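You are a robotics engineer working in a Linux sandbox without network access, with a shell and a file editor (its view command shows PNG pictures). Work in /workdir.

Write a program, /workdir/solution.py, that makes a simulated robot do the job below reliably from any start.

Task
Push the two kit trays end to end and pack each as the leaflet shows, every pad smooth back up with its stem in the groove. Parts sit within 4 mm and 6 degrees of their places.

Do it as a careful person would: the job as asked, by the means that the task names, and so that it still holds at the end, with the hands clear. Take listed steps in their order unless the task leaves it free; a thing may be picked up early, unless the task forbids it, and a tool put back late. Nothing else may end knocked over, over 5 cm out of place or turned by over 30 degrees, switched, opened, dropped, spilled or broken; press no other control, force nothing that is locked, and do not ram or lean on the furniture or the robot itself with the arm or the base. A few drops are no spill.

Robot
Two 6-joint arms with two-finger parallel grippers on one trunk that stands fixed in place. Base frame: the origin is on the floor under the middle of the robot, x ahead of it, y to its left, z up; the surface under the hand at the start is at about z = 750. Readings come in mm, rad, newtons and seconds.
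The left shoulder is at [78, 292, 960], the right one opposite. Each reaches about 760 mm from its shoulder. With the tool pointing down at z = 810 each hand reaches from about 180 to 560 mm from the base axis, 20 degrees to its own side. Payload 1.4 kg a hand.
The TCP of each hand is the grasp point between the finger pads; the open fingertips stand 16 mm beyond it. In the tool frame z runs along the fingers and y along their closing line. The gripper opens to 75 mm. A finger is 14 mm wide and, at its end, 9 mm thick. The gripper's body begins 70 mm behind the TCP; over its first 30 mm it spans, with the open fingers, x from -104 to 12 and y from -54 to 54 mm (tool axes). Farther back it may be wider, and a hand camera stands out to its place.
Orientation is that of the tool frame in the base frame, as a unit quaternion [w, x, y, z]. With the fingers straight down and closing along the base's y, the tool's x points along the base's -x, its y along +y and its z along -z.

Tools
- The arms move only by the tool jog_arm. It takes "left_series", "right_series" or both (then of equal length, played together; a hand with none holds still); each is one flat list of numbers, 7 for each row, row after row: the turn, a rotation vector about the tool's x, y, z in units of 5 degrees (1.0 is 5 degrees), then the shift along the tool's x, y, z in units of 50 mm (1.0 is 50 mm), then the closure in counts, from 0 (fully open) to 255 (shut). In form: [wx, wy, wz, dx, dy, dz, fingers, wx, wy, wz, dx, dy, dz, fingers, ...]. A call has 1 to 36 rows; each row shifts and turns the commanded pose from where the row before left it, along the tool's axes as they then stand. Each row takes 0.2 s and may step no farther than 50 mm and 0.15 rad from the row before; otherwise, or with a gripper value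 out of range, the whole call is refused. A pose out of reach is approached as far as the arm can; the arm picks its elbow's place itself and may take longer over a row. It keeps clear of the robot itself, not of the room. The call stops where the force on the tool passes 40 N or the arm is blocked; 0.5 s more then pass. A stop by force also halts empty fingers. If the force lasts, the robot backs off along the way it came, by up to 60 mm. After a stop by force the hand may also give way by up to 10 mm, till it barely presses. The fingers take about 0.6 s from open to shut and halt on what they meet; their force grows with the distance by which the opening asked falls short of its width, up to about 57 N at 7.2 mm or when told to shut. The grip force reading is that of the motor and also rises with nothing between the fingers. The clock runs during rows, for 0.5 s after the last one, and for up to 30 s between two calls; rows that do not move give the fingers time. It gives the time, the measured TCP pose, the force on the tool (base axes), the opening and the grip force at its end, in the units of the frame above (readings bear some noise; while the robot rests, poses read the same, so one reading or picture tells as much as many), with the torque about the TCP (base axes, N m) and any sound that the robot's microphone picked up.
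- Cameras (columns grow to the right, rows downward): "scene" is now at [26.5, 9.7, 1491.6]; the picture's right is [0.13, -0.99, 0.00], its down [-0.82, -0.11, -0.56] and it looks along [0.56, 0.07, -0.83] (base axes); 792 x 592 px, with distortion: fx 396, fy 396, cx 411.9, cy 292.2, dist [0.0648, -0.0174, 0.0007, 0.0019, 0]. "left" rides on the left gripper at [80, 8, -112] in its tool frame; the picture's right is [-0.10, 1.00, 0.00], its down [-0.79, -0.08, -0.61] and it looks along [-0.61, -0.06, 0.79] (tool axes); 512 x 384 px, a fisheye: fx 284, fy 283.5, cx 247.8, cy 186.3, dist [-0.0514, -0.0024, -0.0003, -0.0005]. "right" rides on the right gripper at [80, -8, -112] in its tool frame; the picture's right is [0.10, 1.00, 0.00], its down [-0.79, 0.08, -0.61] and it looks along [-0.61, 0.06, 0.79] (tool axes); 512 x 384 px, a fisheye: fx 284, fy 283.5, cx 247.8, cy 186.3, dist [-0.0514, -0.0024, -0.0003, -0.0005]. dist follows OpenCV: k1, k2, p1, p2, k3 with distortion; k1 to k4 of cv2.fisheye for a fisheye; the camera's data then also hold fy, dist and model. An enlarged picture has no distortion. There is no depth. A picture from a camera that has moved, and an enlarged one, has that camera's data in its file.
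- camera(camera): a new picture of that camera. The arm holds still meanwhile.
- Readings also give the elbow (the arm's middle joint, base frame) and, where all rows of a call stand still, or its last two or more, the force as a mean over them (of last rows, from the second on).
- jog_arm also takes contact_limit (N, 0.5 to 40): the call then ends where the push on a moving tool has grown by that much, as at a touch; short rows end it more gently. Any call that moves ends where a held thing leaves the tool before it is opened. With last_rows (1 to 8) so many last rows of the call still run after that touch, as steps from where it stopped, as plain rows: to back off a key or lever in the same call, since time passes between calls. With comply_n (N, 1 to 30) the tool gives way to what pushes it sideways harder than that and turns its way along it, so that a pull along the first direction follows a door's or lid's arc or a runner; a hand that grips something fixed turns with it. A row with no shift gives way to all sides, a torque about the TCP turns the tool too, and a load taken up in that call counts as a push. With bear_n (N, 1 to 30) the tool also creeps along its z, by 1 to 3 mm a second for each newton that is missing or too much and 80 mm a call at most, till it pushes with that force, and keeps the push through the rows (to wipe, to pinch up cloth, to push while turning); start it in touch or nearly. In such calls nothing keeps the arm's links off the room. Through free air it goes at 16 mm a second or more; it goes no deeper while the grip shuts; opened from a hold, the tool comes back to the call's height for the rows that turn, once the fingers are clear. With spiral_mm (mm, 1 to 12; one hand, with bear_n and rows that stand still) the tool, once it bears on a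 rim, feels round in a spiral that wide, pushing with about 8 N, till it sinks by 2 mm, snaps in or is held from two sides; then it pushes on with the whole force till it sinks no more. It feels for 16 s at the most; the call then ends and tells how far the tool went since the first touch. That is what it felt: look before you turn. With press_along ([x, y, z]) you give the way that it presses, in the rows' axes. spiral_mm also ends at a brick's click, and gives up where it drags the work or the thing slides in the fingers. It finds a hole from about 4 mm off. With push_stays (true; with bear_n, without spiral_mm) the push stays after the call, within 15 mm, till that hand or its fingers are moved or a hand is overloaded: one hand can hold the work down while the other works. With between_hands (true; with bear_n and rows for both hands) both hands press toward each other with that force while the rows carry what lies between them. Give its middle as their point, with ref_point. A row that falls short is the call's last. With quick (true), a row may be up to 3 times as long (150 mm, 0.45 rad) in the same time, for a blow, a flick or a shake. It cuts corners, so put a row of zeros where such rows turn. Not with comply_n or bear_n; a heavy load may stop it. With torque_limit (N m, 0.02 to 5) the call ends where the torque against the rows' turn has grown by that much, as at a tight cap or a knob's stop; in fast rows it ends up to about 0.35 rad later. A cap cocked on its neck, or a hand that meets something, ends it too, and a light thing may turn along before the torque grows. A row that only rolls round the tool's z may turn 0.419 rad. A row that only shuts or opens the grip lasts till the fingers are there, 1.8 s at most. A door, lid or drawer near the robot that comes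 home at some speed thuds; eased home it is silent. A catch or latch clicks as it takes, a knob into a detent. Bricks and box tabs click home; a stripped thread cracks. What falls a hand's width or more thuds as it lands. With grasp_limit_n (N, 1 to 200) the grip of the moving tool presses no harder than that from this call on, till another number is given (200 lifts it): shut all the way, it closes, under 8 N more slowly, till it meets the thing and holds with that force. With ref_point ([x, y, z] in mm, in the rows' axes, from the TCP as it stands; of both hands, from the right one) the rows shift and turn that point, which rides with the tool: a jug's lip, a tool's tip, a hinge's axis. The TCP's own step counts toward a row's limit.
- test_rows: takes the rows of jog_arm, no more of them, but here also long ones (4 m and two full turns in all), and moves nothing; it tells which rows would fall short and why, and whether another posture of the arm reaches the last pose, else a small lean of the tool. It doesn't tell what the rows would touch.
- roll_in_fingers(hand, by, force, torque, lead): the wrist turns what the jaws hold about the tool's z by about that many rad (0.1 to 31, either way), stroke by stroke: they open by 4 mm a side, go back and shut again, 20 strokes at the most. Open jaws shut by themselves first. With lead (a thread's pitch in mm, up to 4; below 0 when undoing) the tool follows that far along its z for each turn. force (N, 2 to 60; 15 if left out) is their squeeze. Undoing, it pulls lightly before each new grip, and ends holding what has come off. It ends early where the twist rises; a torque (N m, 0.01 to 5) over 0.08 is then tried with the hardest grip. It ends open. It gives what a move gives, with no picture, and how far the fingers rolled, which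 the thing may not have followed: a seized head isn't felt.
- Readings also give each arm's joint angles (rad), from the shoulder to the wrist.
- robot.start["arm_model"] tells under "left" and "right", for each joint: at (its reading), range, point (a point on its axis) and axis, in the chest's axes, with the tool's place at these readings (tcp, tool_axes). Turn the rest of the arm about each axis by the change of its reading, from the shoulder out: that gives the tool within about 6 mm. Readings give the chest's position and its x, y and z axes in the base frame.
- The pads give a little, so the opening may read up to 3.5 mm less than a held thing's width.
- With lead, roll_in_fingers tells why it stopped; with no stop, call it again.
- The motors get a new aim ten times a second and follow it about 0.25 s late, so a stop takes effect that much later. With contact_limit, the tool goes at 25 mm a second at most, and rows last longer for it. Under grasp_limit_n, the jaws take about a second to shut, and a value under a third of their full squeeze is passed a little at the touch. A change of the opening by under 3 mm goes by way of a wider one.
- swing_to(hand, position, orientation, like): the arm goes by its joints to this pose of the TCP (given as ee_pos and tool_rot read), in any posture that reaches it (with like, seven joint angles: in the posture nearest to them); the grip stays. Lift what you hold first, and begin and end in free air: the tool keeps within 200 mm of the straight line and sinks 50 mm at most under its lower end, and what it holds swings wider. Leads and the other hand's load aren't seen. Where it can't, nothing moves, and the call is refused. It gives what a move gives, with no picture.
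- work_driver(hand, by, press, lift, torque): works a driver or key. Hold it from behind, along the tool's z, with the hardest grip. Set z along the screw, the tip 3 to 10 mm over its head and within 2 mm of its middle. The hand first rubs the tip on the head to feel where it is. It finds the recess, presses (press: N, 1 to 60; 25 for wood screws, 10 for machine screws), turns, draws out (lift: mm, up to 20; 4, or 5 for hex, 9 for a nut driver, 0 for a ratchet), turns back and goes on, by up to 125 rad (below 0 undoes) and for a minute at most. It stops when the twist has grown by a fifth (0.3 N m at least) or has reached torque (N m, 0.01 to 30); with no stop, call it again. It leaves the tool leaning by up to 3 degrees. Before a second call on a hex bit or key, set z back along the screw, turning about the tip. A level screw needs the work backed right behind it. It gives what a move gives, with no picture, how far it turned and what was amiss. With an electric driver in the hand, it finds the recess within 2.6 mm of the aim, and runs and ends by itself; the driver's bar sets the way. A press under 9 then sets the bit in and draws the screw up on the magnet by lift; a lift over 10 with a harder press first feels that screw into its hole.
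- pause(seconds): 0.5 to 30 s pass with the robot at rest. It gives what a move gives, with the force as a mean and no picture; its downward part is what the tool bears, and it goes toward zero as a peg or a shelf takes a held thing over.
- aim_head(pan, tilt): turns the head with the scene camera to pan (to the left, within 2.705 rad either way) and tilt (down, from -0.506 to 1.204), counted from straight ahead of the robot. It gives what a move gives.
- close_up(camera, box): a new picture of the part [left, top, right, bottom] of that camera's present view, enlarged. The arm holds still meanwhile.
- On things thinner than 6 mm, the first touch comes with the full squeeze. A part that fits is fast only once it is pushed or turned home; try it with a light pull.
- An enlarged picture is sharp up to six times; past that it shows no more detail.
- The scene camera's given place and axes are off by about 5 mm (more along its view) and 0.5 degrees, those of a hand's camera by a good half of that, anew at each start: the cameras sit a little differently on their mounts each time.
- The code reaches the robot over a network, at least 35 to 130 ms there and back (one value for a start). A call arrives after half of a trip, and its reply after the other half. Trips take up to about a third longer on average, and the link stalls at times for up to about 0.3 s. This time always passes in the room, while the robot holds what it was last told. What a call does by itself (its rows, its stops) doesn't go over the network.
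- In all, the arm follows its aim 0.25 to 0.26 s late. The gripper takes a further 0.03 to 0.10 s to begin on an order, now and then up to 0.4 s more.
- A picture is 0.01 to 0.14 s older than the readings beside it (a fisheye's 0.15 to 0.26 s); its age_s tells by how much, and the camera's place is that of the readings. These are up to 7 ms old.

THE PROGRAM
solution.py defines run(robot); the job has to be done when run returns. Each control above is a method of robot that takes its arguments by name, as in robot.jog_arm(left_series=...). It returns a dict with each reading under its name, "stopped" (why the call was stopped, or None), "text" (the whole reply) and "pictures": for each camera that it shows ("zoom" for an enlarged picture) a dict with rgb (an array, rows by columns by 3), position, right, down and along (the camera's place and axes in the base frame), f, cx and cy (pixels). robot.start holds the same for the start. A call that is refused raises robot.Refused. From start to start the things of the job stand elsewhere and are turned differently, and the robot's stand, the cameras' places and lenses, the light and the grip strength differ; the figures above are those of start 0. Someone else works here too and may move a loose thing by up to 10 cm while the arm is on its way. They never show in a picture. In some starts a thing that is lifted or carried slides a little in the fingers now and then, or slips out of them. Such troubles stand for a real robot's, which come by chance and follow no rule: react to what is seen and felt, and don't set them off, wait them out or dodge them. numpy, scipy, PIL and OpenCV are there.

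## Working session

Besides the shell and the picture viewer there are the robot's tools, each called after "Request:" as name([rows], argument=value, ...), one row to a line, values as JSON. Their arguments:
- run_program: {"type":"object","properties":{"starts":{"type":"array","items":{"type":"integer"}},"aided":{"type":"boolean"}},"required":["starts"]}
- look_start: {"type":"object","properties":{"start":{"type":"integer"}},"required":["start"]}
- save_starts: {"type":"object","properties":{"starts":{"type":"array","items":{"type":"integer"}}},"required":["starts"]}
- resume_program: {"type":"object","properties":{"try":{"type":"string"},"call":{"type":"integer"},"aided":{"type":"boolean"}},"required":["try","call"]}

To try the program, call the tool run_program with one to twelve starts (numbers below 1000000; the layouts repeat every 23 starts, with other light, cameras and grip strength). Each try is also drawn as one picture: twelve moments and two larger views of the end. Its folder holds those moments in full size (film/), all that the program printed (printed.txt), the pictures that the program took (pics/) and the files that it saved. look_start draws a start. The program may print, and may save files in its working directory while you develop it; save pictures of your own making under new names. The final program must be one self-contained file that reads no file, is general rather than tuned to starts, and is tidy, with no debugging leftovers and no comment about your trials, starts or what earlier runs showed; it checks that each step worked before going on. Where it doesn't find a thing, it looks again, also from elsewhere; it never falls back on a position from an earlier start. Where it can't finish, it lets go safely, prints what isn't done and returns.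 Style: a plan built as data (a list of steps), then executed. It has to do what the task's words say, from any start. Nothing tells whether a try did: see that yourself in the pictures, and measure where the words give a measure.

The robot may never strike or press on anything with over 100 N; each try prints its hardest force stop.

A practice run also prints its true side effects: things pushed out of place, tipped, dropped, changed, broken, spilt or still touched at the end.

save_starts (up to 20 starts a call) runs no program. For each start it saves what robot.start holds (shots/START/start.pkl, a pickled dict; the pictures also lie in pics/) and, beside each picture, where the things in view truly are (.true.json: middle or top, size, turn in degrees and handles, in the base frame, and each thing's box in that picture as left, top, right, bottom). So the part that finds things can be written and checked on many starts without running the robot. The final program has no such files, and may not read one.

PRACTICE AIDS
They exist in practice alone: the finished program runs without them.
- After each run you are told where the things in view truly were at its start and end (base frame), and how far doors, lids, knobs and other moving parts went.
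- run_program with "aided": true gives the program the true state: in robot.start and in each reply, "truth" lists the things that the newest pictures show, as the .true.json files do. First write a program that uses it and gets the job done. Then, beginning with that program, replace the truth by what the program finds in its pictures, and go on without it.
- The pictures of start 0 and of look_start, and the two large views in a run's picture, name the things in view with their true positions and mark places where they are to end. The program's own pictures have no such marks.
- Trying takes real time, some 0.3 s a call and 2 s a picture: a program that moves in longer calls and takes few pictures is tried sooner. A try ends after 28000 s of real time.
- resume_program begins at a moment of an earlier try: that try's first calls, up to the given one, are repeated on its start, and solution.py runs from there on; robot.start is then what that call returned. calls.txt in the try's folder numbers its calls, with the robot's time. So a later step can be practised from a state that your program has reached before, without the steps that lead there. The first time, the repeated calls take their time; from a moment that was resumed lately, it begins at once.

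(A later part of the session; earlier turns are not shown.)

```bash
cd /workdir; wc -l src/*.py; cat src/70_parts.py
```

```text
  191 src/10_geometry.py
  124 src/20_shapes.py
  379 src/30_vision.py
  224 src/40_arm.py
  106 src/50_sight.py
  101 src/55_bench.py
  193 src/60_trays.py
  226 src/70_parts.py
   92 src/80_pouches.py
   84 src/90_plan.py
 1720 total

# ---------------------------------------------------------------- packing the parts
# seat: a part's place in its tray; stops: the offsets from there through which it is brought in free air;
# touches: those that follow, where it may bear on the tray, the last being as near as the fingers get;
# slack: how far short of that it may be let go; checks: how often its place along the tray is checked there;
# nudges: shifts to try if it sticks; rest: where on a tray it can lie for a new grip; holds: the ways to hold
# it, best first; leans: how far the hand may lean sideways as it takes it; width: of what is gripped;
# force: the squeeze; mass: in kg.

def holds(corner, tilts, rolls=(0,)):
    """Poses of the hand with the fingertips' lowest edge at a point of a part."""
    return [pose(corner) @ about("z", roll) @ about("y", -tilt) @ DOWN @ pose((-7, 0, -16)) for tilt in tilts for roll in rolls]


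def pouch_seat(pitch):
    """How a pouch lies at a pitch: on the post's shaft, and against the tray's near wall."""
    sin, cos = math.sin(pitch * DEG), math.cos(pitch * DEG)
    x = 33 * cos + 30 * sin - 62.5
    return pose((x, -76.7, 53.3 + (19.1 + (x + 10) * sin) / cos)) @ about("y", -pitch)


Stop = collections.namedtuple("Stop", "z x y pitch yaw", defaults=(0, 0, 0, 0))
Packing = collections.namedtuple("Packing", "seat stops touches slack checks nudges rest holds leans width force mass")
ALONG, AROUND = [(0, 0, 0), (-1.2, 0, 0), (1.2, 0, 0)], [(0, 0, 0), (-1, -1.5, 0), (1, 1.5, 0), (-1.5, 1.5, 0)]
POUCH_PITCH = 13
PACKING = {
    "post": Packing(
        seat=pose((-10.6, 1.5, 53.3)) @ about("y", -3),
        stops=[Stop(100), Stop(68), Stop(34), Stop(10)], touches=[Stop(2)], slack=7, checks=2, nudges=AROUND, rest=None,
        holds=holds((0.5, 44.9, 22), (38, 40, 35, 30)) + holds((-5, 44.9, 25), (38, 40, 42, 44)), leans=[0],
        width=24, force=200, mass=0.37),
    "link": Packing(
        seat=pose((44.7, -40.5, 74)),
        stops=[Stop(34), Stop(19)], touches=[Stop(11, y=0.6)], slack=5, checks=2,
        nudges=AROUND, rest=pose((-48, -20, 100)),
        holds=holds((0, 0, 9.2), (15, 20, 25, 10, 30, 5, 35, 40, 45), (90, -90)), leans=[0],
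        width=17, force=40, mass=0.05),
    "pad": Packing(
        seat=pose((14, -27.8, 95)),
        stops=[Stop(22, x=-2.5, pitch=6.5), Stop(8, x=-2.5, pitch=6.5)],
        touches=[Stop(5, x=-2.5, pitch=6.5), Stop(5, x=2.5, pitch=6.5), Stop(2.3, x=2, pitch=2.5)], slack=5,
        checks=0, nudges=ALONG, rest=None,
        holds=holds((-62.5, 0, 2.5), (30, 35, 40, 45, 50)) + holds((-65, 0, 2.5), (24, 18)) + holds((-66.5, 0, 2.5), (12, 6)),
        leans=[0], width=8.4, force=200, mass=0.08),
    "pouch": Packing(
        seat=pouch_seat(POUCH_PITCH),
        stops=[Stop(z, x=-2, pitch=10) for z in (38, 26, 16)], touches=[Stop(7.3, pitch=3), Stop(5.3, x=-4, pitch=3)],
        slack=5, checks=0, nudges=AROUND, rest=None,
        holds=holds((24, 0, 24.5), (0, 5, -5, 10, 15, 20)), leans=[0, 3, 6, 9, 12, 15, 18], width=6, force=40, mass=0.01),
    "cable": Packing(
        seat=pose((13, 88, 71)) @ about("y", 10.5),
        stops=[Stop(z, x=0.5, y=-1.5) for z in (46, 27, 10)], touches=[Stop(2, x=0.5, y=-1)], slack=6, checks=1,
        nudges=AROUND, rest=pose((14, -27.8, 104.5)),
        holds=holds((-34, 2.6, 9.8), (20, 25, 15, 30, 10, 35, 5, 0)), leans=[0, 4, 8], width=8.3, force=40, mass=0.02)}
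Grip = collections.namedtuple("Grip", "room arm pick hold")
CARRYING = TABLE + 128


def opening(packing):
    return packing.width + 20


def offset(seat, stop):
    return moved(seat, (stop.x, stop.y, stop.z), (0, stop.pitch * DEG, stop.yaw * DEG))


def room_at(arm, packing, goal, hold):
    """The room that an arm has left as it brings a part to a pose."""
    return min(arm.spare(offset(goal, stop) @ hold) for stop in (packing.stops[0], packing.touches[-1])) - 3


def choose_grip(bench, part, source, goal):
    """The grip that leaves most room at both ends of a part's way; room below 0 means there is none."""
    packing, grips = PACKING[part.kind.name], []
    points = hand_points(opening(packing))
    for arm, (rank, hold) in itertools.product(bench.arms, enumerate(packing.holds)):
        there = room_at(arm, packing, goal, hold)
        corner = pose(carry(hold, (7, 0, 16)))
        outward = np.sign((source[:3, 3] - arm.chain.points[0]) @ source[:3, 1])
        for lean in packing.leans if there > -3 else ():
            pick = corner @ about("x", outward * lean) @ inverse(corner) @ hold
            here = min(arm.spare(raised(source @ pick, height)) for height in (0, 20)) - 3
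            if here > -3:
                room = min(there, here, 2 * bench.clearance(carry(source @ pick, points), part))
                failures = sum(np.allclose(pick, failed, atol=0.1) for failed in part.failed_picks)
                grips.append((min(room, 13) - 2 * rank / len(packing.holds) - 0.9 * lean - 3 * failures,
                              Grip(room, arm, pick, hold)))
    return max(grips, key=lambda each: each[0])[1] if grips else Grip(-1000, None, None, None)


def cross_over(bench, arm, goal, part=None):
    """Bring a hand to a pose by way of a height that clears the trays."""
    def aloft(frame):
        points = carry(inverse(arm.hand) @ bench.place(part), part.shape.bulk) if part else [(0, 0, 20)]
        return arm.within_reach(raised(frame, max(0, CARRYING - carry(frame, points)[:, 2].min())))

    arm.move(aloft(arm.hand), aloft(goal), goal)


def pick_up(bench, part, grip):
    packing, arm, world = PACKING[part.kind.name], bench.use(grip.arm), bench.world

    def over(distance):
        frame = bench.place(part) @ grip.pick @ pose((0, 0, -distance))
        return arm.within_reach(frame) if distance else frame

    arm.closure = 255 * (1 - opening(packing) / 75)
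    cross_over(bench, arm, over(95))
    bench.expect(arm, part)
    part.failed_picks.append(grip.pick)
    arm.move(over(32))
    bench.expect(arm, part)
    arm.settle(over(14), 2)
    arm.settle(over(0))
    arm.open(0, grasp_limit_n=packing.force)
    if abs(arm.gap - packing.width + 1) > 4:
        raise Trouble(f"{part.name} is not properly between the fingers ({arm.gap:.0f} mm)")
    part.failed_picks, part.origin = [], bench.place(part)
    slip = inverse(arm.hand) @ over(0)
    held = arm.hand @ pose((slip[0, 3], 0, slip[2, 3]), (0, to_six(slip)[4], 0)) @ inverse(grip.hold)
    world.put(part, held, sigmas((1.2, 1, 1.2), (1.5, 2.5, 1.5)), arm)
    arm.bear(Load(packing.mass, carry(part.frame, part.shape.middle)))
    arm.move(arm.within_reach(raised(arm.hand, 25)), pace=15)


def line_up(bench, part, tray):
    """See how a part sits in the fingers, and where it is over its tray; tells whether each was seen."""
    arm = part.holder
    if arm.gap < PACKING[part.kind.name].width - 4:
        raise Trouble(f"{part.name} slipped out of the fingers")
    bench.world.loosen(part, sigmas((1, 0.2, 1), (0.3, 2, 0.3)), inverse(part.frame))
    return [any(seen) for seen in zip(bench.sight.look(arm, part, tray), bench.sight.look(None, part, tray))]


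def let_go(bench, part, frame, spread):
    """Open the fingers a little, so that a part comes to lie at about a pose, and lift them clear."""
    arm = part.holder
    bench.world.put(part, frame, spread)
    arm.bear(NO_LOAD)
    arm.open(arm.gap + 4.5)
    arm.move(arm.within_reach(raised(arm.hand, 22)), pace=10)


def put_down(bench, part, tray, packing):
    arm, (seat, stops, touches) = bench.use(part.holder), packing[:3]

    def over(stop, nudge=(0, 0, 0)):
        return bench.place(tray) @ pose(nudge) @ offset(seat, stop) @ inverse(bench.place(part)) @ arm.hand

    def lower(nudge):
        for stop in stops:
            if not arm.work_to(over(stop, nudge)):
                return False
        for stop in touches:
            arm.press(over(stop, nudge))
        return (arm.hand - over(touches[-1]))[2, 3] < packing.slack

    cross_over(bench, arm, arm.within_reach(raised(over(stops[0]), 25)), part)
    line_up(bench, part, tray)
    for nudge in packing.nudges:
        arm.settle(over(stops[0], nudge), 2)
        if not line_up(bench, part, tray)[1]:
            raise Trouble(f"{tray.name} is not where it was")
        if lower(nudge):
            break
    else:
        raise Trouble(f"{part.name} does not go down into its place")
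    for _ in range(packing.checks):
        line_up(bench, part, tray)
        miss = difference(over(touches[-1]), arm.hand)
        if abs(miss[1]) < 1.2:
            break
        arm.press(moved(arm.hand, (0, miss[1], 0)), within=0.9)
    let_go(bench, part, bench.place(tray) @ seat, sigmas(2.5, 4))
    arm.closure = 0
    arm.move(arm.within_reach(raised(arm.hand, 60)))


def fetch(bench, kind, goal):
    """Take a loose part of a kind, so that it gets to a pose or else to a rest on the way there."""
    packing = PACKING[kind]
    loose = [part for part in bench.things[kind] if part not in bench.packed]
    grips = {part: choose_grip(bench, part, bench.place(part), goal) for part in loose}
    part = max(loose, key=lambda each: min(grips[each].room, 10) - 0.01 * np.linalg.norm((bench.place(each) - goal)[:3, 3]))
    grip = grips[part]
    if grip.room < 0 and packing.rest is not None:
        rests = [bench.place(stand) @ packing.rest for stand in bench.trays]
        firsts = [choose_grip(bench, part, bench.place(part), rest) for rest in rests]
        grip = max((first._replace(room=min(first.room, choose_grip(bench, part, rest, goal).room))
                    for first, rest in zip(firsts, rests)), key=lambda each: each.room)
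    if grip.room < 0:
        raise Trouble(f"there is no grip that takes {part.name} to its tray")
    pick_up(bench, part, grip)
    return part


def pack(bench, kind, index):
    """Put one part of a kind into a tray, with a new grip on the way if need be."""
    def room_to(frame):
        return room_at(part.holder, packing, frame, inverse(bench.place(part)) @ part.holder.hand)

    def room_via(stand):
        rest = bench.place(stand) @ packing.rest
        return min(room_to(rest), choose_grip(bench, part, rest, goal).room)

    packing, tray = PACKING[kind], bench.trays[index]
    if bench.content(tray, kind):
        return
    part = next((part for part in bench.things[kind] if part.holder), None)
    if not part:
        keep_joined(bench)
    goal = bench.place(tray) @ packing.seat
    part = part or fetch(bench, kind, goal)
    if packing.rest is not None and room_to(goal) < -1:
        resting = packing._replace(seat=packing.rest, stops=[Stop(16), Stop(4)], touches=[Stop(0)], checks=0)
        put_down(bench, part, max(bench.trays, key=room_via), resting)
        part = fetch(bench, kind, goal)
    arm = part.holder
    try:
        put_down(bench, part, tray, packing)
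    finally:
        if not part.holder:
            bench.packed[part] = tray
    if kind != "pouch":
        bench.sight.look(arm, tray, part)
        bench.sight.look(None, *bench.trays, part)
```

```bash
cd /workdir; cat src/80_pouches.py src/90_plan.py
```

```text
# ---------------------------------------------------------------- setting the pouches straight
# A pouch balances on the post's shaft and only friction holds its slant, so a knock tips it towards the wall.

CORNER = np.array([33, 0, 31])


def pinch(pitch, depth=0.0):
    """The hand's pose on a pouch whose far corner it pinches from above."""
    return pose(CORNER - (0, 0, depth)) @ about("y", min(pitch, 30) / 2 + max(pitch - 30, 0)) @ DOWN @ pose((1, 0, -16))


def fit_pouch(views):
    """The pitch and pose in its tray at which a pouch's crest fits some views best, and how well; each
    view comes with the tray's pose in it."""
    sides = np.array([[(x, ys[side], CREST_HEIGHT) for x, *ys in CREST] for side in (0, 1)])
    shares = np.linspace(0.1, 0.9, 4)[:, None, None, None]
    rim = sides[:, :-1] * (1 - shares) + sides[:, 1:] * shares
    beyond = rim + 0.05 * np.cross((0, 0, 1), np.diff(sides, axis=1)) * np.array([1, -1])[:, None, None]
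    spread, random = np.array([14, 0.8, 2.5, 0.6, 2.5 * DEG, 2.5 * DEG]), np.random.default_rng(0)
    tried = np.c_[random.uniform(2, 65, 5000), random.standard_normal((5000, 5)) * spread[1:]]
    for blur in (4, 3, 2, 1.5, 1.2, 1.2):
        frames = np.array([pouch_seat(pitch) @ pose(shift, (lean, 0, yaw)) for pitch, *shift, lean, yaw in tried])
        score = -0.004 * ((tried / spread)[:, 1:] ** 2).sum(1)
        for view, tray in views:
            seen = tray @ frames
            here, there = (view.pixels(points.reshape(-1, 3) @ seen[:, :3, :3].swapaxes(1, 2) + seen[:, None, :3, 3])
                           for points in (rim, beyond))
            normals = (there - here) / np.linalg.norm(there - here, axis=2, keepdims=True)
            match = -(sample(view.slope(POUCH.tone, blur), here) * normals).sum(2)
            score += (match * np.abs(match)).mean(1) / len(views)
        best = tried[np.argsort(-score)[:30]]
        jitter = random.standard_normal((30, 30, 6)) * spread * 0.05 * blur
        jitter[:, 0] = 0
        tried = (best[:, None] + jitter).reshape(-1, 6)
    pitch, _, y, _, lean, yaw = best[0]
    return pitch, pouch_seat(pitch) @ pose((0, y, 0), (lean, 0, yaw)), score.max()


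def gauge_pouch(bench, arm, part, tray):
    """The pitch of a packed pouch, as a hand's camera sees it from the side and from above."""
    arm.closure, views = 255 * (1 - 16 / 75), []
    for aside, height in ((80, 55), (0, 27)):
        cross_over(bench, arm, moved(bench.place(tray) @ pouch_seat(19) @ pinch(19), (0, aside, height)))
        bench.expect(arm, tray)
        view = bench.sight.picture(arm, carry(bench.place(tray) @ pouch_seat(19), block((-40, 40), (-8, 8), (10, 36))))
        views.append((view, bench.world.relative(view, tray)))
    pitch, frame, score = fit_pouch(views)
    if score < 0.2:
        raise Trouble(f"{part.name} is not seen in its place")
    bench.world.put(part, bench.place(tray) @ frame, sigmas(0.7, 1.5))
    return pitch


def reset_pouch(bench, arm, part, tray, now, pitch):
    """Pinch a packed pouch, turn it to a pitch, and set it down on the shaft and against the wall."""
    def over(x, z, turn):
        frame = pose(carry(pouch_seat(pitch), CORNER) + (x, 0, z)) @ about("y", -turn) @ pose(-CORNER)
        return bench.place(tray) @ frame @ inverse(bench.place(part)) @ arm.hand

    for depth in (3, 4.5):
        arm.settle(raised(bench.place(part) @ pinch(now, depth), 9))
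        arm.work_to(bench.place(part) @ pinch(now, depth), 0.7)
        arm.open(0, grasp_limit_n=PACKING["pouch"].force)
        if 3 < arm.gap < 9:
            break
        arm.open(16)
    else:
        arm.move(raised(arm.hand, 22), pace=10)
        return
    bench.world.put(part, bench.place(part), sigmas(0.5, 0.5), arm)
    try:
        arm.move(moved(arm.hand, (1, 0, 3)), over(2, 3 + (now - pitch) / 5, (now + pitch) / 2), pace=4)
        arm.work_to(over(1, 2, pitch), 0.8)
        arm.work_to(over(-1.5, 1.5, pitch), 2)
        arm.press(over(-1.5, -1, pitch + 3))
    except Trouble as trouble:
        print(f"{part.name}: {trouble}")
    let_go(bench, part, bench.place(tray) @ pouch_seat(pitch), sigmas(2, 4))


def straighten_pouch(bench, index):
    """Bring a packed pouch to the leaflet's slant."""
    arm, tray = bench.use(bench.arms[index]), bench.trays[index]
    part, aim = bench.content(tray, "pouch"), POUCH_PITCH - 4.5
    for attempt in range(6):
        pitch = gauge_pouch(bench, arm, part, tray)
        if abs(pitch - POUCH_PITCH) < 3 + attempt / 3:
            return
        aim -= (pitch - POUCH_PITCH) / 3 if attempt and pitch < 20 else 0
        reset_pouch(bench, arm, part, tray, pitch, aim)
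    raise Trouble(f"{part.name} does not keep its slant")

# ---------------------------------------------------------------- the plan

# The steps after a vital one depend on it.
Step = collections.namedtuple("Step", "what action arguments vital", defaults=((), True))
BOTH = ((1, "left"), (0, "right"))


def packing_steps(*kinds):
    return [Step(f"pack a {kind} into the {side} tray", pack, (kind, index)) for kind in kinds for index, side in BOTH]


def pouch_steps(verb):
    return [Step(f"{verb} the {side} pouch", straighten_pouch, (index,), vital=False) for index, side in BOTH]


PLAN = [Step("find everything", survey),
        Step("turn the trays the same way round", turn_trays),
        Step("push the trays end to end", join_trays),
        *packing_steps("post", "link", "pad", "pouch"),
        *pouch_steps("straighten"),
        *packing_steps("cable"),
        Step("check that the trays still stand end to end", check_row, vital=False),
        *pouch_steps("check")]


def recover(bench):
    """After trouble: get the hands clear, and see afresh where things are."""
    for arm in bench.arms:
        part = bench.held(arm)
        if part and arm.gap < PACKING[part.kind.name].width - 4:
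            bench.world.drop(part)
            arm.bear(NO_LOAD)
        if not bench.held(arm) and not arm.parked and arm.closure > 254 and arm.gap > 2:
            arm.open(arm.gap + 6)
        arm.park()
    for things in bench.things.values():
        loose = [thing for thing in things if thing not in bench.packed and not thing.holder]
        if loose:
            bench.locate(*loose)
    follow_trays(bench)


def perform(bench, step):
    """Try a step a few times; True if it worked."""
    for attempt in range(5 if step.vital else 2):
        try:
            if attempt:
                recover(bench)
            step.action(bench, *step.arguments)
            return True
        except Trouble as trouble:
            print(f"{step.what}: {trouble}")
    return False


def put_back(bench, arm):
    """Return a part that is still in the hand to where it was taken."""
    part = bench.held(arm)
    if part:
        bench.use(arm)
        goal = part.origin @ inverse(bench.place(part)) @ arm.hand
        cross_over(bench, arm, arm.within_reach(raised(goal, 25)), part)
        arm.press(arm.within_reach(raised(goal, 1)))
        let_go(bench, part, part.origin, sigmas(3, 5))


def withdraw(bench):
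    """Leave both hands empty and clear of the work."""
    for action, arm in itertools.product((put_back, lambda _, each: each.park()), bench.arms):
        try:
            action(bench, arm)
        except Trouble as trouble:
            print("while clearing the hands:", trouble)


def run(robot):
    bench = Bench(robot)
    for number, step in enumerate(PLAN):
        if not perform(bench, step):
            print("not done:", "; ".join(left.what for left in (PLAN[number:] if step.vital else [step])))
            if step.vital:
                break
    withdraw(bench)
```

```bash
cd /workdir; cat src/40_arm.py src/55_bench.py
```

```text
# ---------------------------------------------------------------- moving

DOWN = about("y", 180)


class Trouble(Exception):
    """A step did not work."""


def between(start, end, share):
    step = difference(end, start) * share
    return moved(start, step[:3], step[3:])


def raised(frame, height):
    return moved(frame, (0, 0, height))


class Friction:
    """How far each joint's command has to lead it: a bias, and a band that turns with its way."""

    USUAL = np.c_[np.zeros(6), np.array([3.7, 11, 7, 3, 7, 5.5]) * 1e-3]

    def __init__(self):
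        self.mean = self.USUAL.copy()
        self.cov = np.tile(np.diag([5e-3, 1e-3]) ** 2, (6, 1, 1))

    def lead(self, way):
        return self.mean[:, 0] + way * self.mean[:, 1]

    def way(self, lead):
        return np.clip((lead - self.mean[:, 0]) / self.mean[:, 1], -1, 1)

    def doubt(self, angle):
        self.cov += np.diag([angle, angle / 8]) ** 2

    def fade(self, travel):
        """What was learnt holds only near the posture where it was learnt."""
        self.mean += (self.USUAL - self.mean) * (1 - np.exp(-travel / np.array([500, 4000])))
        self.doubt(math.sqrt(1 + travel / 15) * 1e-3)

    def learn(self, way, lead):
        rows = np.c_[np.ones(6), way] * (np.abs(way) == 1)[:, None]
        shared = np.einsum("nij,nj->ni", self.cov, rows)
        gain = shared / ((rows * shared).sum(1) + 2e-3 ** 2)[:, None]
        self.mean += gain * np.clip(lead - self.lead(way), -0.015, 0.015)[:, None]
        self.mean = np.clip(self.mean, (-0.035, 0.001), (0.035, 0.02))
        self.cov -= gain[:, :, None] * shared[:, None]


class Arm:
    """One arm. Its goals are true poses; the world's error model turns them into commands."""

    SOFTNESS = 1 / np.array([80, 80, 80, 12, 10, 10])

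    def __init__(self, robot, world, side):
        self.robot, self.world, self.side = robot, world, side
        self.chain, self.friction = Chain(robot.start, side), Friction()
        self.load, self.closure, self.parked = NO_LOAD, 0.0, False
        self.fingers = Thing(side + " hand", None)
        self.read(robot.start)
        self.command = self.reading
        self.mount = inverse(self.reading) @ View(robot.start["pictures"][side]).given
        world.add_arm(self)

    def read(self, reply):
        self.reading = quaternion_pose(reply[self.side + "_ee_pos"], reply[self.side + "_tool_rot"])
        self.angles = np.array(reply[self.side + "_joint angles"])[Chain.JOINTS]
        self.gap, self.force = reply[self.side + "_finger_gap"], np.array(reply[self.side + "_force"])
        self.fingers.shape = hand_shape(round(self.gap))

    @property
    def hand(self):
        return self.world.hand(self)

    def limbs(self):
        """Shapes and poses of the upper arm, the forearm and the hand's camera."""
        _, points, axes = self.chain.links(self.angles)
        along = [(points[i + 1] - points[i]) / np.linalg.norm(points[i + 1] - points[i]) for i in (1, 2)]
        return [(LIMB, frame_of([np.cross(axes[1], z), axes[1], z], point))
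                for z, point in zip(along, points[1:])] + [(CAMERA, self.hand)]

    def aim(self, goal):
        """The reading that the hand gives when it truly is at a pose."""
        reading = goal
        for _ in range(3):
            reading = inverse(self.world.warp(self, self.chain.posture(reading)[0])) @ goal
        return reading

    def spare(self, goal):
        """The room (mm) that the arm has left at a pose; below 0 it can't get there."""
        reading = self.aim(goal)
        return min(self.chain.posture(reading)[1], self.chain.from_body(reading))

    def within_reach(self, goal):
        """The nearest pose that the arm gets to."""
        reading = self.aim(goal)
        return self.chain.within_reach(reading) @ inverse(reading) @ goal

    def bear(self, load):
        """From now on the hand carries this load."""
        self.friction.doubt(0.01 * abs(load.mass - self.load.mass))
        self.load = load

    def droop(self, reading):
        """How far the load bends each joint."""
        return self.SOFTNESS * self.chain.weight(self.chain.posture(reading)[0], self.load, own=False)

    def lead(self):
        """How far each joint's command leads it, beyond what the load takes."""
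        step = difference(self.command, self.reading)
        return np.linalg.solve(self.chain.jacobian(self.reading), step) + self.droop(self.reading)

    def send(self, commands, **options):
        """Play commanded poses, one a row."""
        rows = []
        for command in commands + commands[-1:]:
            step, self.command = to_six(inverse(self.command) @ command), command
            rows.append([*step[3:] / (5 * DEG), *step[:3] / 50, self.closure])
        for first in range(0, len(rows), 36):
            series = [float(number) for row in rows[first:first + 36] for number in row]
            try:
                reply = self.robot.jog_arm(**{self.side + "_series": series}, **options)
            except self.robot.Refused as refusal:
                self.command = self.reading
                raise Trouble(f"a move of the {self.side} arm was refused ({refusal})") from refusal
            self.read(reply)
            short = any("out of reach" in key for key in reply) and first + 36 >= len(rows) and self.trails()
            if reply["stopped"] or short:
                self.command = self.reading
                raise Trouble(f"the {self.side} arm was stopped ({reply['stopped'] or 'out of reach'})")

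    def trails(self):
        """Whether the hand is farther from its command than soft joints explain."""
        return np.abs(difference(self.command, self.reading) / sigmas(30, 12)).max() > 1

    def route(self, goals, pace):
        """Readings, a row apart, on straight lines through the goals; the wrist turns as its joints allow."""
        path = [self.reading]
        for end in map(self.aim, goals):
            start = path[-1]
            first, last = self.chain.posture(start)[0], self.chain.posture(end)[0]
            for share in np.arange(1, 8) / 8 if np.abs(last - first).max() > 0.4 else ():
                via = self.chain.forward(first + share * (last - first))
                via[:3, 3] = between(start, end, share)[:3, 3]
                path.append(self.chain.within_reach(via))
            path.append(end)
        steps = [difference(end, start) for start, end in zip(path, path[1:])]
        marks = np.cumsum([0] + [max(np.linalg.norm(step[:3]), 400 * np.linalg.norm(step[3:]), 1e-6) for step in steps])
        count = math.ceil(1.5 * marks[-1] / pace)
        shares = np.arange(1, count + 1) / count
        places = np.interp(marks[-1] * shares ** 2 * (3 - 2 * shares), marks, np.arange(len(path)))
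        return [between(path[int(at)], path[int(at) + 1], at % 1) for at in places if at < len(steps)] + path[-1:]

    def move(self, *goals, pace=36.0, free=True):
        """Go through true poses, at most pace mm a row; free tells that the hand ends touching nothing."""
        if self.spare(goals[-1]) < 0:
            raise Trouble(f"the {self.side} arm can't reach there")
        way, commands, before = self.friction.way(self.lead()), [], self.reading
        step = difference(self.aim(goals[-1]), before)
        travel = np.linalg.norm(step[:3]) + 200 * np.linalg.norm(step[3:])
        self.friction.fade(travel)
        for reading in self.route(goals, pace):
            jacobian = self.chain.jacobian(reading)
            way = np.clip(way + np.linalg.solve(jacobian, difference(reading, before)) / 1.5e-3, -1, 1)
            lead, before = jacobian @ (self.friction.lead(way) - self.droop(reading)), reading
            commands += self.bridge(commands[-1] if commands else self.command, moved(reading, lead[:3], lead[3:]))
        self.parked = False
        self.world.fade(self, travel)
        self.send(commands)
        if free:
            self.friction.learn(way, self.lead())

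    @staticmethod
    def bridge(start, end):
        """The rows that lead from one command to the next."""
        step = difference(end, start)
        count = int(max(np.linalg.norm(step[:3]) / 49, np.linalg.norm(step[3:]) / 0.145)) + 1
        return [between(start, end, share) for share in np.arange(1, count + 1) / count]

    def off(self, goal):
        """How far the hand is from a pose, in mm; height counts less, and a degree as 1.2 mm."""
        return np.linalg.norm(difference(goal, self.hand) / sigmas((1, 1, 1.5), 0.85))

    def work_to(self, goal, within=1.3):
        """Work the soft joints up to a pose; False if something is in the way."""
        friction, misses = copy.deepcopy(self.friction), [self.off(goal)]
        while misses[-1] > within and len(misses) < (10 if min(misses) < 3.9 else 6):
            self.move(goal, pace=15)
            misses.append(self.off(goal))
            within *= 1.12
        if misses[-1] < 3.9:
            return True
        self.friction = friction
        return False

    def settle(self, goal, within=1.3):
        if not self.work_to(goal, within):
            raise Trouble(f"the {self.side} hand did not get to its place")

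    def press(self, goal, within=1.5):
        """Work up to a pose that something may block."""
        friction = copy.deepcopy(self.friction)
        for _ in range(3):
            self.move(goal, pace=6)
            if self.off(goal) < within:
                break
        self.friction = friction

    def open(self, gap, **options):
        """Set the fingers to a gap in mm; 0 shuts them."""
        self.closure = 255 * (1 - gap / 75)
        self.send([self.command], **options)

    def park(self):
        """Get out of the way; a hand that holds something stays over the table."""
        if not self.parked:
            here, outward = self.hand, 1 if self.side == "left" else -1
            aside = flat(200, 560 * outward, 1000, 50 * outward) @ about("y", -15) @ DOWN
            if self.load.mass:
                aside = self.within_reach(moved(here, (400, 430 * outward, 960) - here[:3, 3]))
            self.move(self.within_reach(raised(here, max(0, 960 - here[2, 3]))), aside)
            self.parked = True

# ---------------------------------------------------------------- the bench

class Bench:
    """The robot and the things before it. Trays count from the right."""

    def __init__(self, robot):
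        self.world = World()
        self.right, self.left = self.arms = [Arm(robot, self.world, side) for side in ("right", "left")]
        self.sight = Sight(robot, self.world, self.arms)
        self.things = {name: [Thing(f"{name} {number}", kind.shape, kind) for number in (1, 2)]
                       for name, kind in KINDS.items()}
        self.trays, self.packed, self.row = self.things["tray"], {}, None

    def place(self, thing):
        return self.world.place(thing)

    def held(self, arm):
        """The part that an arm holds, if any."""
        return next((thing for thing in self.world.things if thing.holder is arm and thing.kind), None)

    def content(self, tray, kind):
        """The part of a kind that is packed in a tray, if any."""
        return next((part for part in self.things[kind] if self.packed.get(part) is tray), None)

    def use(self, arm):
        """Clear the way for one arm, or for the head's view alone."""
        for other in self.arms:
            if other is not arm:
                other.park()
        return arm

    def nearer_arm(self, point):
        return self.left if point[1] > 0 else self.right

    def clearance(self, points, ignored):
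        """The least distance from points to the things that lie about."""
        least = 50.0
        for thing in self.world.things:
            if thing is not ignored and not thing.holder:
                local = carry(inverse(self.place(thing)), points)
                local = local[np.linalg.norm(local - thing.shape.middle, axis=1) < 180]
                for planes in thing.shape.blockers if len(local) else ():
                    least = min(least, (local @ planes[:, :3].T + planes[:, 3]).max(1).min())
        return least

    def expect(self, arm, thing):
        """A thing has to be where it is believed to be, as the head or this hand sees it."""
        if not (self.sight.look(arm, thing)[0] or self.sight.look(arm, thing)[0]):
            raise Trouble(f"{thing.name} is not where it was")

    def track(self, arm, thing):
        """Follow a thing that the hand is moving, with whichever camera sees it."""
        if not self.sight.look(None, thing)[0]:
            self.expect(arm, thing)

    def locate(self, *things):
        """Make sure where things of one kind are: look where they were, else search."""
        for attempt in range(2):
            known = [thing for thing in things if thing.frame is not None]
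            seen = dict(zip(known, self.sight.look(None, *known))) if known else {}
            lost = [thing for thing in things if not seen.get(thing)]
            if not lost:
                return
            if all(arm.parked for arm in self.arms):
                break
            self.use(None)
        lost = self.sight.find(lost)
        lost = lost and self.search_by_hand(lost)
        if lost:
            raise Trouble(f"{lost[0].name} was not found")

    def search_by_hand(self, lost):
        """Go over a kind's region with a hand's camera; returns the things that are still missing."""
        (near, far), ys = lost[0].kind.region
        free = [arm for arm in self.arms if not self.held(arm)]
        for x, y in itertools.product(np.arange(near + 70, far + 50, 120), np.arange(ys[0] + 180, ys[1], 360)):
            arm = self.use(min(free, key=lambda each: each is not self.nearer_arm((x, y))))
            arm.closure = 0
            arm.move(arm.within_reach(pose((x, y, TABLE + 225)) @ DOWN))
            lost = self.sight.find(lost, arm, ((x - 75, x + 75), (y - 180, y + 180)))
            if not lost:
                break
        self.use(None)
        return lost


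def survey(bench):
    """Find everything, then learn how each arm truly stands from its own camera."""
    bench.use(None)
    bench.sight.turn_head(0.0)
    for things in bench.things.values():
        bench.locate(*things)
    bench.trays.sort(key=lambda tray: bench.place(tray)[1, 3])
    for arm, tray, outward in zip(bench.arms, bench.trays, (-1, 1)):
        bench.use(arm)
        x, y = bench.place(tray)[:2, 3]
        for roll, tilt in ((0, 10), (50, 10), (0, 40)):
            over = flat(x, y, TABLE + 103, roll * outward) @ about("y", -tilt) @ DOWN @ pose((0, 0, -150))
            arm.move(arm.within_reach(over))
            bench.sight.look(arm, arm.fingers, *sorted(bench.trays, key=lambda other: other is not tray))
```

```bash
cd /workdir; cat src/50_sight.py src/60_trays.py
```

```text
# ---------------------------------------------------------------- finding things

Kind = collections.namedtuple("Kind", "name shape height spread region headings")
ANY_WAY = np.arange(-90, 90, 5)
KINDS = {kind.name: kind for kind in (
    Kind("tray", TRAY, TABLE, sigmas((20, 20, 0.3), (0.1, 0.1, 4)), ((260, 560), (-400, 320)), ANY_WAY),
    Kind("post", POST, 800.5, sigmas((20, 20, 1), (0.5, 3, 3)), ((480, 660), (-320, 280)), np.arange(-9, 10, 3)),
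    Kind("pad", PAD, 784, sigmas((20, 20, 0.5), (0.4, 0.4, 4)), ((280, 640), (180, 560)), np.arange(-45, 46, 5)),
    Kind("link", LINK, 756, sigmas((20, 20, 0.4), (0.5, 1, 4)), ((240, 660), (-620, -260)), ANY_WAY),
    Kind("cable", CABLE, 756, sigmas((20, 20, 0.5), (2, 1, 4)), ((240, 660), (-620, -260)), np.arange(0, 360, 5)),
    Kind("pouch", POUCH, 756, sigmas((20, 20, 0.5), (3, 1, 4)), ((440, 680), (-620, -260)), np.arange(-108, -71, 3)))}


class Sight:
    """Takes pictures and keeps the world's beliefs up to date."""

    def __init__(self, robot, world, arms):
        self.robot, self.world = robot, world
        self.lenses = {arm: View(robot.start["pictures"][arm.side], arm) for arm in arms}
        self.lenses[None] = View(robot.start["pictures"]["scene"])

    def turn_head(self, pan):
        self.robot.aim_head(pan=pan, tilt=1.0)
        self.lenses[None] = View(self.robot.camera(camera="scene")["pictures"]["scene"])

    def picture(self, arm, points):
        """A picture of these points from an arm's camera, or from the head's; None if they are out of view."""
        lens, camera = self.lenses[arm], arm.side if arm else "scene"
        seen = carry(inverse(self.world.eye(lens)), points)
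        pixels = lens.pixels(seen[seen[:, 2] > 10])
        if not len(pixels):
            return None
        pad = max(12.0, (lens.size[0] / 6 - np.ptp(pixels, axis=0).max()) / 2)
        low, high = np.maximum(pixels.min(0) - pad, 0), np.minimum(pixels.max(0) + pad, lens.size - 1)
        if (high - low).min() < 20:
            return None
        if (high - low).max() > (0.4 if arm else 0.8) * lens.size[0]:
            view = View(self.robot.camera(camera=camera)["pictures"][camera], arm)
        else:
            box = [int(edge) for edge in (*low, *high)]
            view = View(self.robot.close_up(camera=camera, box=box)["pictures"]["zoom"], arm)
        if arm:
            arm.reading = view.given @ inverse(arm.mount)
        return view

    def look(self, arm, *things):
        """Look at things; tells for each whether it is where it was believed to be, or None if hidden."""
        view = self.picture(arm, np.vstack([carry(self.world.place(thing), thing.shape.points) for thing in things]))
        return [view and self.world.observe(view, thing) for thing in things]

    def candidates(self, kind, arm, region, headings, count):
        """Poses, best first, at which something of a kind is seen."""
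        world, reach = self.world, np.abs(kind.shape.points[:, :2]).max()
        view = self.picture(arm, block(*(np.add(span, (-reach, reach)) * 0.5 + np.array(span) * 0.5 for span in region),
                                       (TABLE, kind.height + kind.shape.points[:, 2].max())))
        if view is None:
            return []
        eye, found = world.eye(view), []
        others = world.around(view, None)
        for frame, score in search(view, eye, kind.shape, pose((0, 0, kind.height)), region, headings, 2 * count + 5):
            fit = register(view, kind.shape, inverse(eye) @ frame, np.diag(sigmas(3, (1, 1, 3)) ** 2), others)
            if fit.share > kind.shape.share - 0.1 and fit.length > 2 * kind.shape.length - 30:
                found.append((score + fit.share, frame))
        return [frame for _, frame in sorted(found, key=lambda each: -each[0])]

    def admit(self, thing, frame, arm=None):
        """Check a candidate in a close picture, either way round, and take it on if it holds."""
        world, shape = self.world, thing.shape
        for other in world.things:
            if other.shape is shape and other is not thing and np.linalg.norm((world.place(other) - frame)[:3, 3]) < 20:
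                return False
        view = self.picture(arm, carry(frame, shape.points * 1.15))
        if view is None:
            return False
        eye, others, fits = world.eye(view), world.around(view, thing), []
        for turn in (0, 180):
            start = inverse(eye) @ frame @ about("z", turn)
            fit = register(view, shape, start, np.diag(sigmas((4, 4, 2), (1, 1, 3)) ** 2), others)
            fits.append((fit.share + facing(view, shape, fit.pose), turn, fit))
        _, turn, fit = max(fits, key=lambda each: each[0])
        if fit.share < shape.share or fit.length < shape.length:
            return False
        world.put(thing, frame @ about("z", turn), thing.kind.spread)
        world.learn(view, thing, fit)
        return True

    def find(self, things, arm=None, region=None, headings=None):
        """Search for things of one kind; returns those that were not found."""
        kind, missing = things[0].kind, list(things)
        for thing in things:
            self.world.drop(thing)
        headings = kind.headings if headings is None else headings
        for frame in self.candidates(kind, arm, region or kind.region, headings, len(things)):
            if missing and self.admit(missing[0], frame, arm):
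                missing.pop(0)
        return missing


def facing(view, shape, relative):
    """How much better a shape's telltale points show its tone than they would were it turned round."""
    if shape.telltale is None:
        return 0
    here, opposite = (sample(view.tone(shape.tone), view.pixels(carry(relative @ about("z", turn), shape.telltale))[None]).mean()
                      for turn in (0, 180))
    return 3 * (here - opposite) / (abs(here) + abs(opposite) + 10)

# ---------------------------------------------------------------- pushing the trays

PITCH = 236.2
GYRATION = 90.0
SLACK = 20.0
Spot = collections.namedtuple("Spot", "point way")
SIDES = [Spot(np.array([-73.5 * sign, y, 106]), np.array([sign, 0, 0])) for sign in (1, -1) for y in (-85, 0, 85)]
ENDS = [Spot(np.array([0, -117.5 * sign, 106]), np.array([0, sign, 0])) for sign in (1, -1)]
INNER_SIDES = [Spot(np.array([x, y, 106]), np.array([np.sign(x), 0, 0]))
               for x, y in ((-63, 49), (-32, 5), (-63, -86), (64, 89), (11.5, 12), (64, -92))]
INNER_ENDS = [Spot(np.array([0, 105 * sign, 106]), np.array([0, sign, 0])) for sign in (1, -1)]
WEDGE = pose((-3.2, 0, 0)) @ about("y", -25) @ DOWN
WEDGE_HALF = 9.0


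def shortfall(spot, now, goal):
    """How far a spot of a tray still has to go along its way."""
    return (carry(goal, spot.point) - carry(now, spot.point)) @ now[:3, :3] @ spot.way


def leverage(spot):
    return np.cross(spot.point, spot.way)[2] / GYRATION


def behind(spot, now, distance):
    """The pose of the shut fingers at some distance before a spot of a tray."""
    point = carry(now, spot.point - spot.way * (WEDGE_HALF + distance))
    return flat(*point, wrapped(4 * heading(now)) / 4) @ WEDGE


def pusher(bench, tray, spot):
    """The arm that gets to a spot of a tray, if any; the nearer one is preferred."""
    now = bench.place(tray)
    start = behind(spot, now, 9)
    if bench.clearance(carry(start, np.vstack([hand_points(0), block((-7, 7), (-8, 8), (8, 16))])), tray) < 3:
        return None
    able = [arm for arm in bench.arms if min(arm.spare(start), arm.spare(raised(start, 32))) > 4]
    return min(able, key=lambda arm: arm is not bench.nearer_arm(now[:3, 3]), default=None)


def push(bench, tray, goal, spot):
    """Push one spot of a tray with the shut fingers, until it has come far enough."""
    arm = bench.use(pusher(bench, tray, spot))
    arm.closure = 255
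    arm.move(arm.within_reach(raised(behind(spot, bench.place(tray), 9), 55)))
    bench.expect(arm, tray)
    start, way = behind(spot, bench.place(tray), 9), bench.place(tray)[:3, :3] @ spot.way
    arm.settle(raised(start, 28), 2)
    arm.settle(start, 2)
    extra = 0
    for _ in range(10):
        now = bench.place(tray)
        needed = min(shortfall(spot, now, goal), 70)
        if needed < 0.6:
            break
        free = difference(behind(spot, now, 0), arm.hand)[:3] @ way
        gone = difference(arm.hand, start)[:3] @ way
        stroke = needed + max(free - 2, 0)
        arm.move(arm.within_reach(moved(start, way * (gone + stroke + extra))), pace=15, free=False)
        advance = difference(arm.hand, start)[:3] @ way - gone
        extra = np.clip(extra + min(0.8 * (stroke - advance) + (advance < 0.3), 3), 0, 14)
        slid = max(advance - free, 0) / (1 + leverage(spot) ** 2)
        bench.world.shift(tray, moved(now, way * slid, (0, 0, slid * leverage(spot) / GYRATION)),
                          sigmas((2 + slid / 10, 2 + slid / 10, 0), (0, 0, 1 + slid / 15)))
        bench.track(arm, tray)
    back = moved(arm.hand, -5 * way)
    arm.move(back, raised(back, 25), arm.within_reach(raised(back, 55)), pace=20)


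def follow_trays(bench):
    """Packed parts go where their trays go."""
    for part, tray in bench.packed.items():
        bench.world.put(part, bench.place(tray) @ PACKING[part.kind.name].seat, sigmas(2, 3))


def slide(bench, tray, goal, within):
    """Push a tray to a pose, each time at the spot that helps most; goal gives that pose."""
    for _ in range(14):
        bench.locate(*bench.trays)
        follow_trays(bench)
        now, aim = bench.place(tray), goal()
        if max(shortfall(spot, now, aim) for spot in SIDES + ENDS) < within:
            return
        usual, spare = (SIDES + ENDS, []) if tray in bench.packed.values() else (SIDES + INNER_ENDS, INNER_SIDES)
        uses = [(weight * shortfall(spot, now, aim) / math.hypot(1, leverage(spot)), spot)
                for spots, weight in ((usual, 1), (spare, 0.7)) for spot in spots]
        uses.sort(key=lambda use: -use[0])
        spot = next((spot for use, spot in uses if use > 0.5 and pusher(bench, tray, spot)), None)
        if spot is None:
            break
        push(bench, tray, aim, spot)
    raise Trouble(f"{tray.name} does not come to its place")


def spin(bench, tray):
    """Turn a tray on the spot as far as the wrist goes, with the open fingers loose in its trough."""
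    def in_trough(turn, flip):
        return start @ about("z", turn) @ flat(-10, -21.7, 100, flip) @ WEDGE

    def within_reach(flip):
        turns = np.linspace(0, -heading(start) - math.copysign(SLACK, heading(start)), 20)
        return list(itertools.takewhile(
            lambda turn: min(arm.spare(raised(in_trough(turn, flip), height)) for height in (0, 32)) > 20, turns))

    start = bench.place(tray)
    arm = bench.use(bench.nearer_arm(start[:3, 3]))
    flip = max((0, 180), key=lambda each: len(within_reach(each)))
    if len(within_reach(flip)) < 2:
        raise Trouble(f"{tray.name} can't be turned where it stands")
    whole = within_reach(flip)[-1]
    arm.closure = 255 * (1 - 62 / 75)
    arm.move(arm.within_reach(raised(in_trough(0, flip), 65)))
    bench.expect(arm, tray)
    start = bench.place(tray)
    arm.settle(raised(in_trough(0, flip), 32), 2)
    arm.move(in_trough(0, flip), pace=15, free=False)
    turns = np.linspace(0, whole, math.ceil(abs(whole) / 35) + 1)
    for last, turn in zip(turns, turns[1:]):
        arm.move(in_trough((last + turn) / 2, flip), in_trough(turn, flip), pace=30)
        bench.world.shift(tray, start @ about("z", turn - math.copysign(SLACK, whole)), sigmas((6, 6, 0), (0, 0, 4)))
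        bench.track(arm, tray)
    loose = in_trough(wrapped(heading(bench.place(tray)) - heading(start)), flip)
    arm.move(loose, raised(loose, 30), arm.within_reach(raised(loose, 65)), pace=20)


def lay_out_row(bench):
    """Where the trays are to meet: in reach of both arms, and clear of the parts."""
    def span(*kinds):
        return np.concatenate([carry(bench.place(thing), thing.shape.points)[:, 1]
                               for kind in kinds for thing in bench.things[kind]])

    posts = max(bench.place(post)[0, 3] for post in bench.things["post"])
    x, y = bench.place(bench.trays[1])[:2, 3]
    middle = np.clip(np.clip(y - PITCH / 2, -10, 30), span("link", "cable").max() + PITCH + 20,
                     span("pad").min() - PITCH - 20)
    return np.clip(x, posts - 190, posts - 174), middle, posts - 190


def turn_trays(bench):
    """Bring the grooves of both trays to the robot's side."""
    bench.locate(*bench.trays)
    bench.row = bench.row or lay_out_row(bench)
    for tray, other, outward in zip(bench.trays, bench.trays[::-1], (-1, 1)):
        for _ in range(4):
            now = bench.place(tray)
            if abs(heading(now)) < 25:
                break
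            y = outward * max(outward * now[1, 3], outward * bench.place(other)[1, 3] + 268)
            slide(bench, tray, lambda: flat(bench.row[2], y, TABLE, heading(now)), 5)
            spin(bench, tray)
        else:
            raise Trouble(f"{tray.name} does not turn round")


def beside(bench, tray, gap=0.0):
    """Where a tray belongs, end to end with the other one."""
    index = bench.trays.index(tray)
    other = bench.place(bench.trays[1 - index])
    return flat(*other[:3, 3], heading(other)) @ pose((0, (PITCH + gap) * (2 * index - 1), 0))


def join_trays(bench):
    """Push one tray to its place in the row, then the other up to it."""
    bench.locate(*bench.trays)
    x, middle, _ = bench.row
    goals = [flat(x, middle + side * PITCH / 2, TABLE, 0) for side in (-1, 1)]
    first = 0 if bench.place(bench.trays[0])[1, 3] > goals[0][1, 3] else 1
    second = bench.trays[1 - first]
    slide(bench, bench.trays[first], lambda: goals[first], 6)
    if np.abs(difference(beside(bench, second), bench.place(second))[:2]).max() > 15:
        slide(bench, second, lambda: beside(bench, second, 10), 5)
    slide(bench, second, lambda: beside(bench, second), 1.4)


def parting(bench):
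    """How far the trays are from standing end to end, in mm."""
    return max(np.linalg.norm((beside(bench, tray) - bench.place(tray))[:2, 3]) for tray in bench.trays)


def keep_joined(bench, within=6):
    """Push the trays together again if they have come apart."""
    if parting(bench) > within:
        bench.use(None)
        bench.locate(*bench.trays)
    if parting(bench) > within:
        join_trays(bench)


def check_row(bench):
    bench.use(None)
    bench.locate(*bench.trays)
    keep_joined(bench, 3.2)
```

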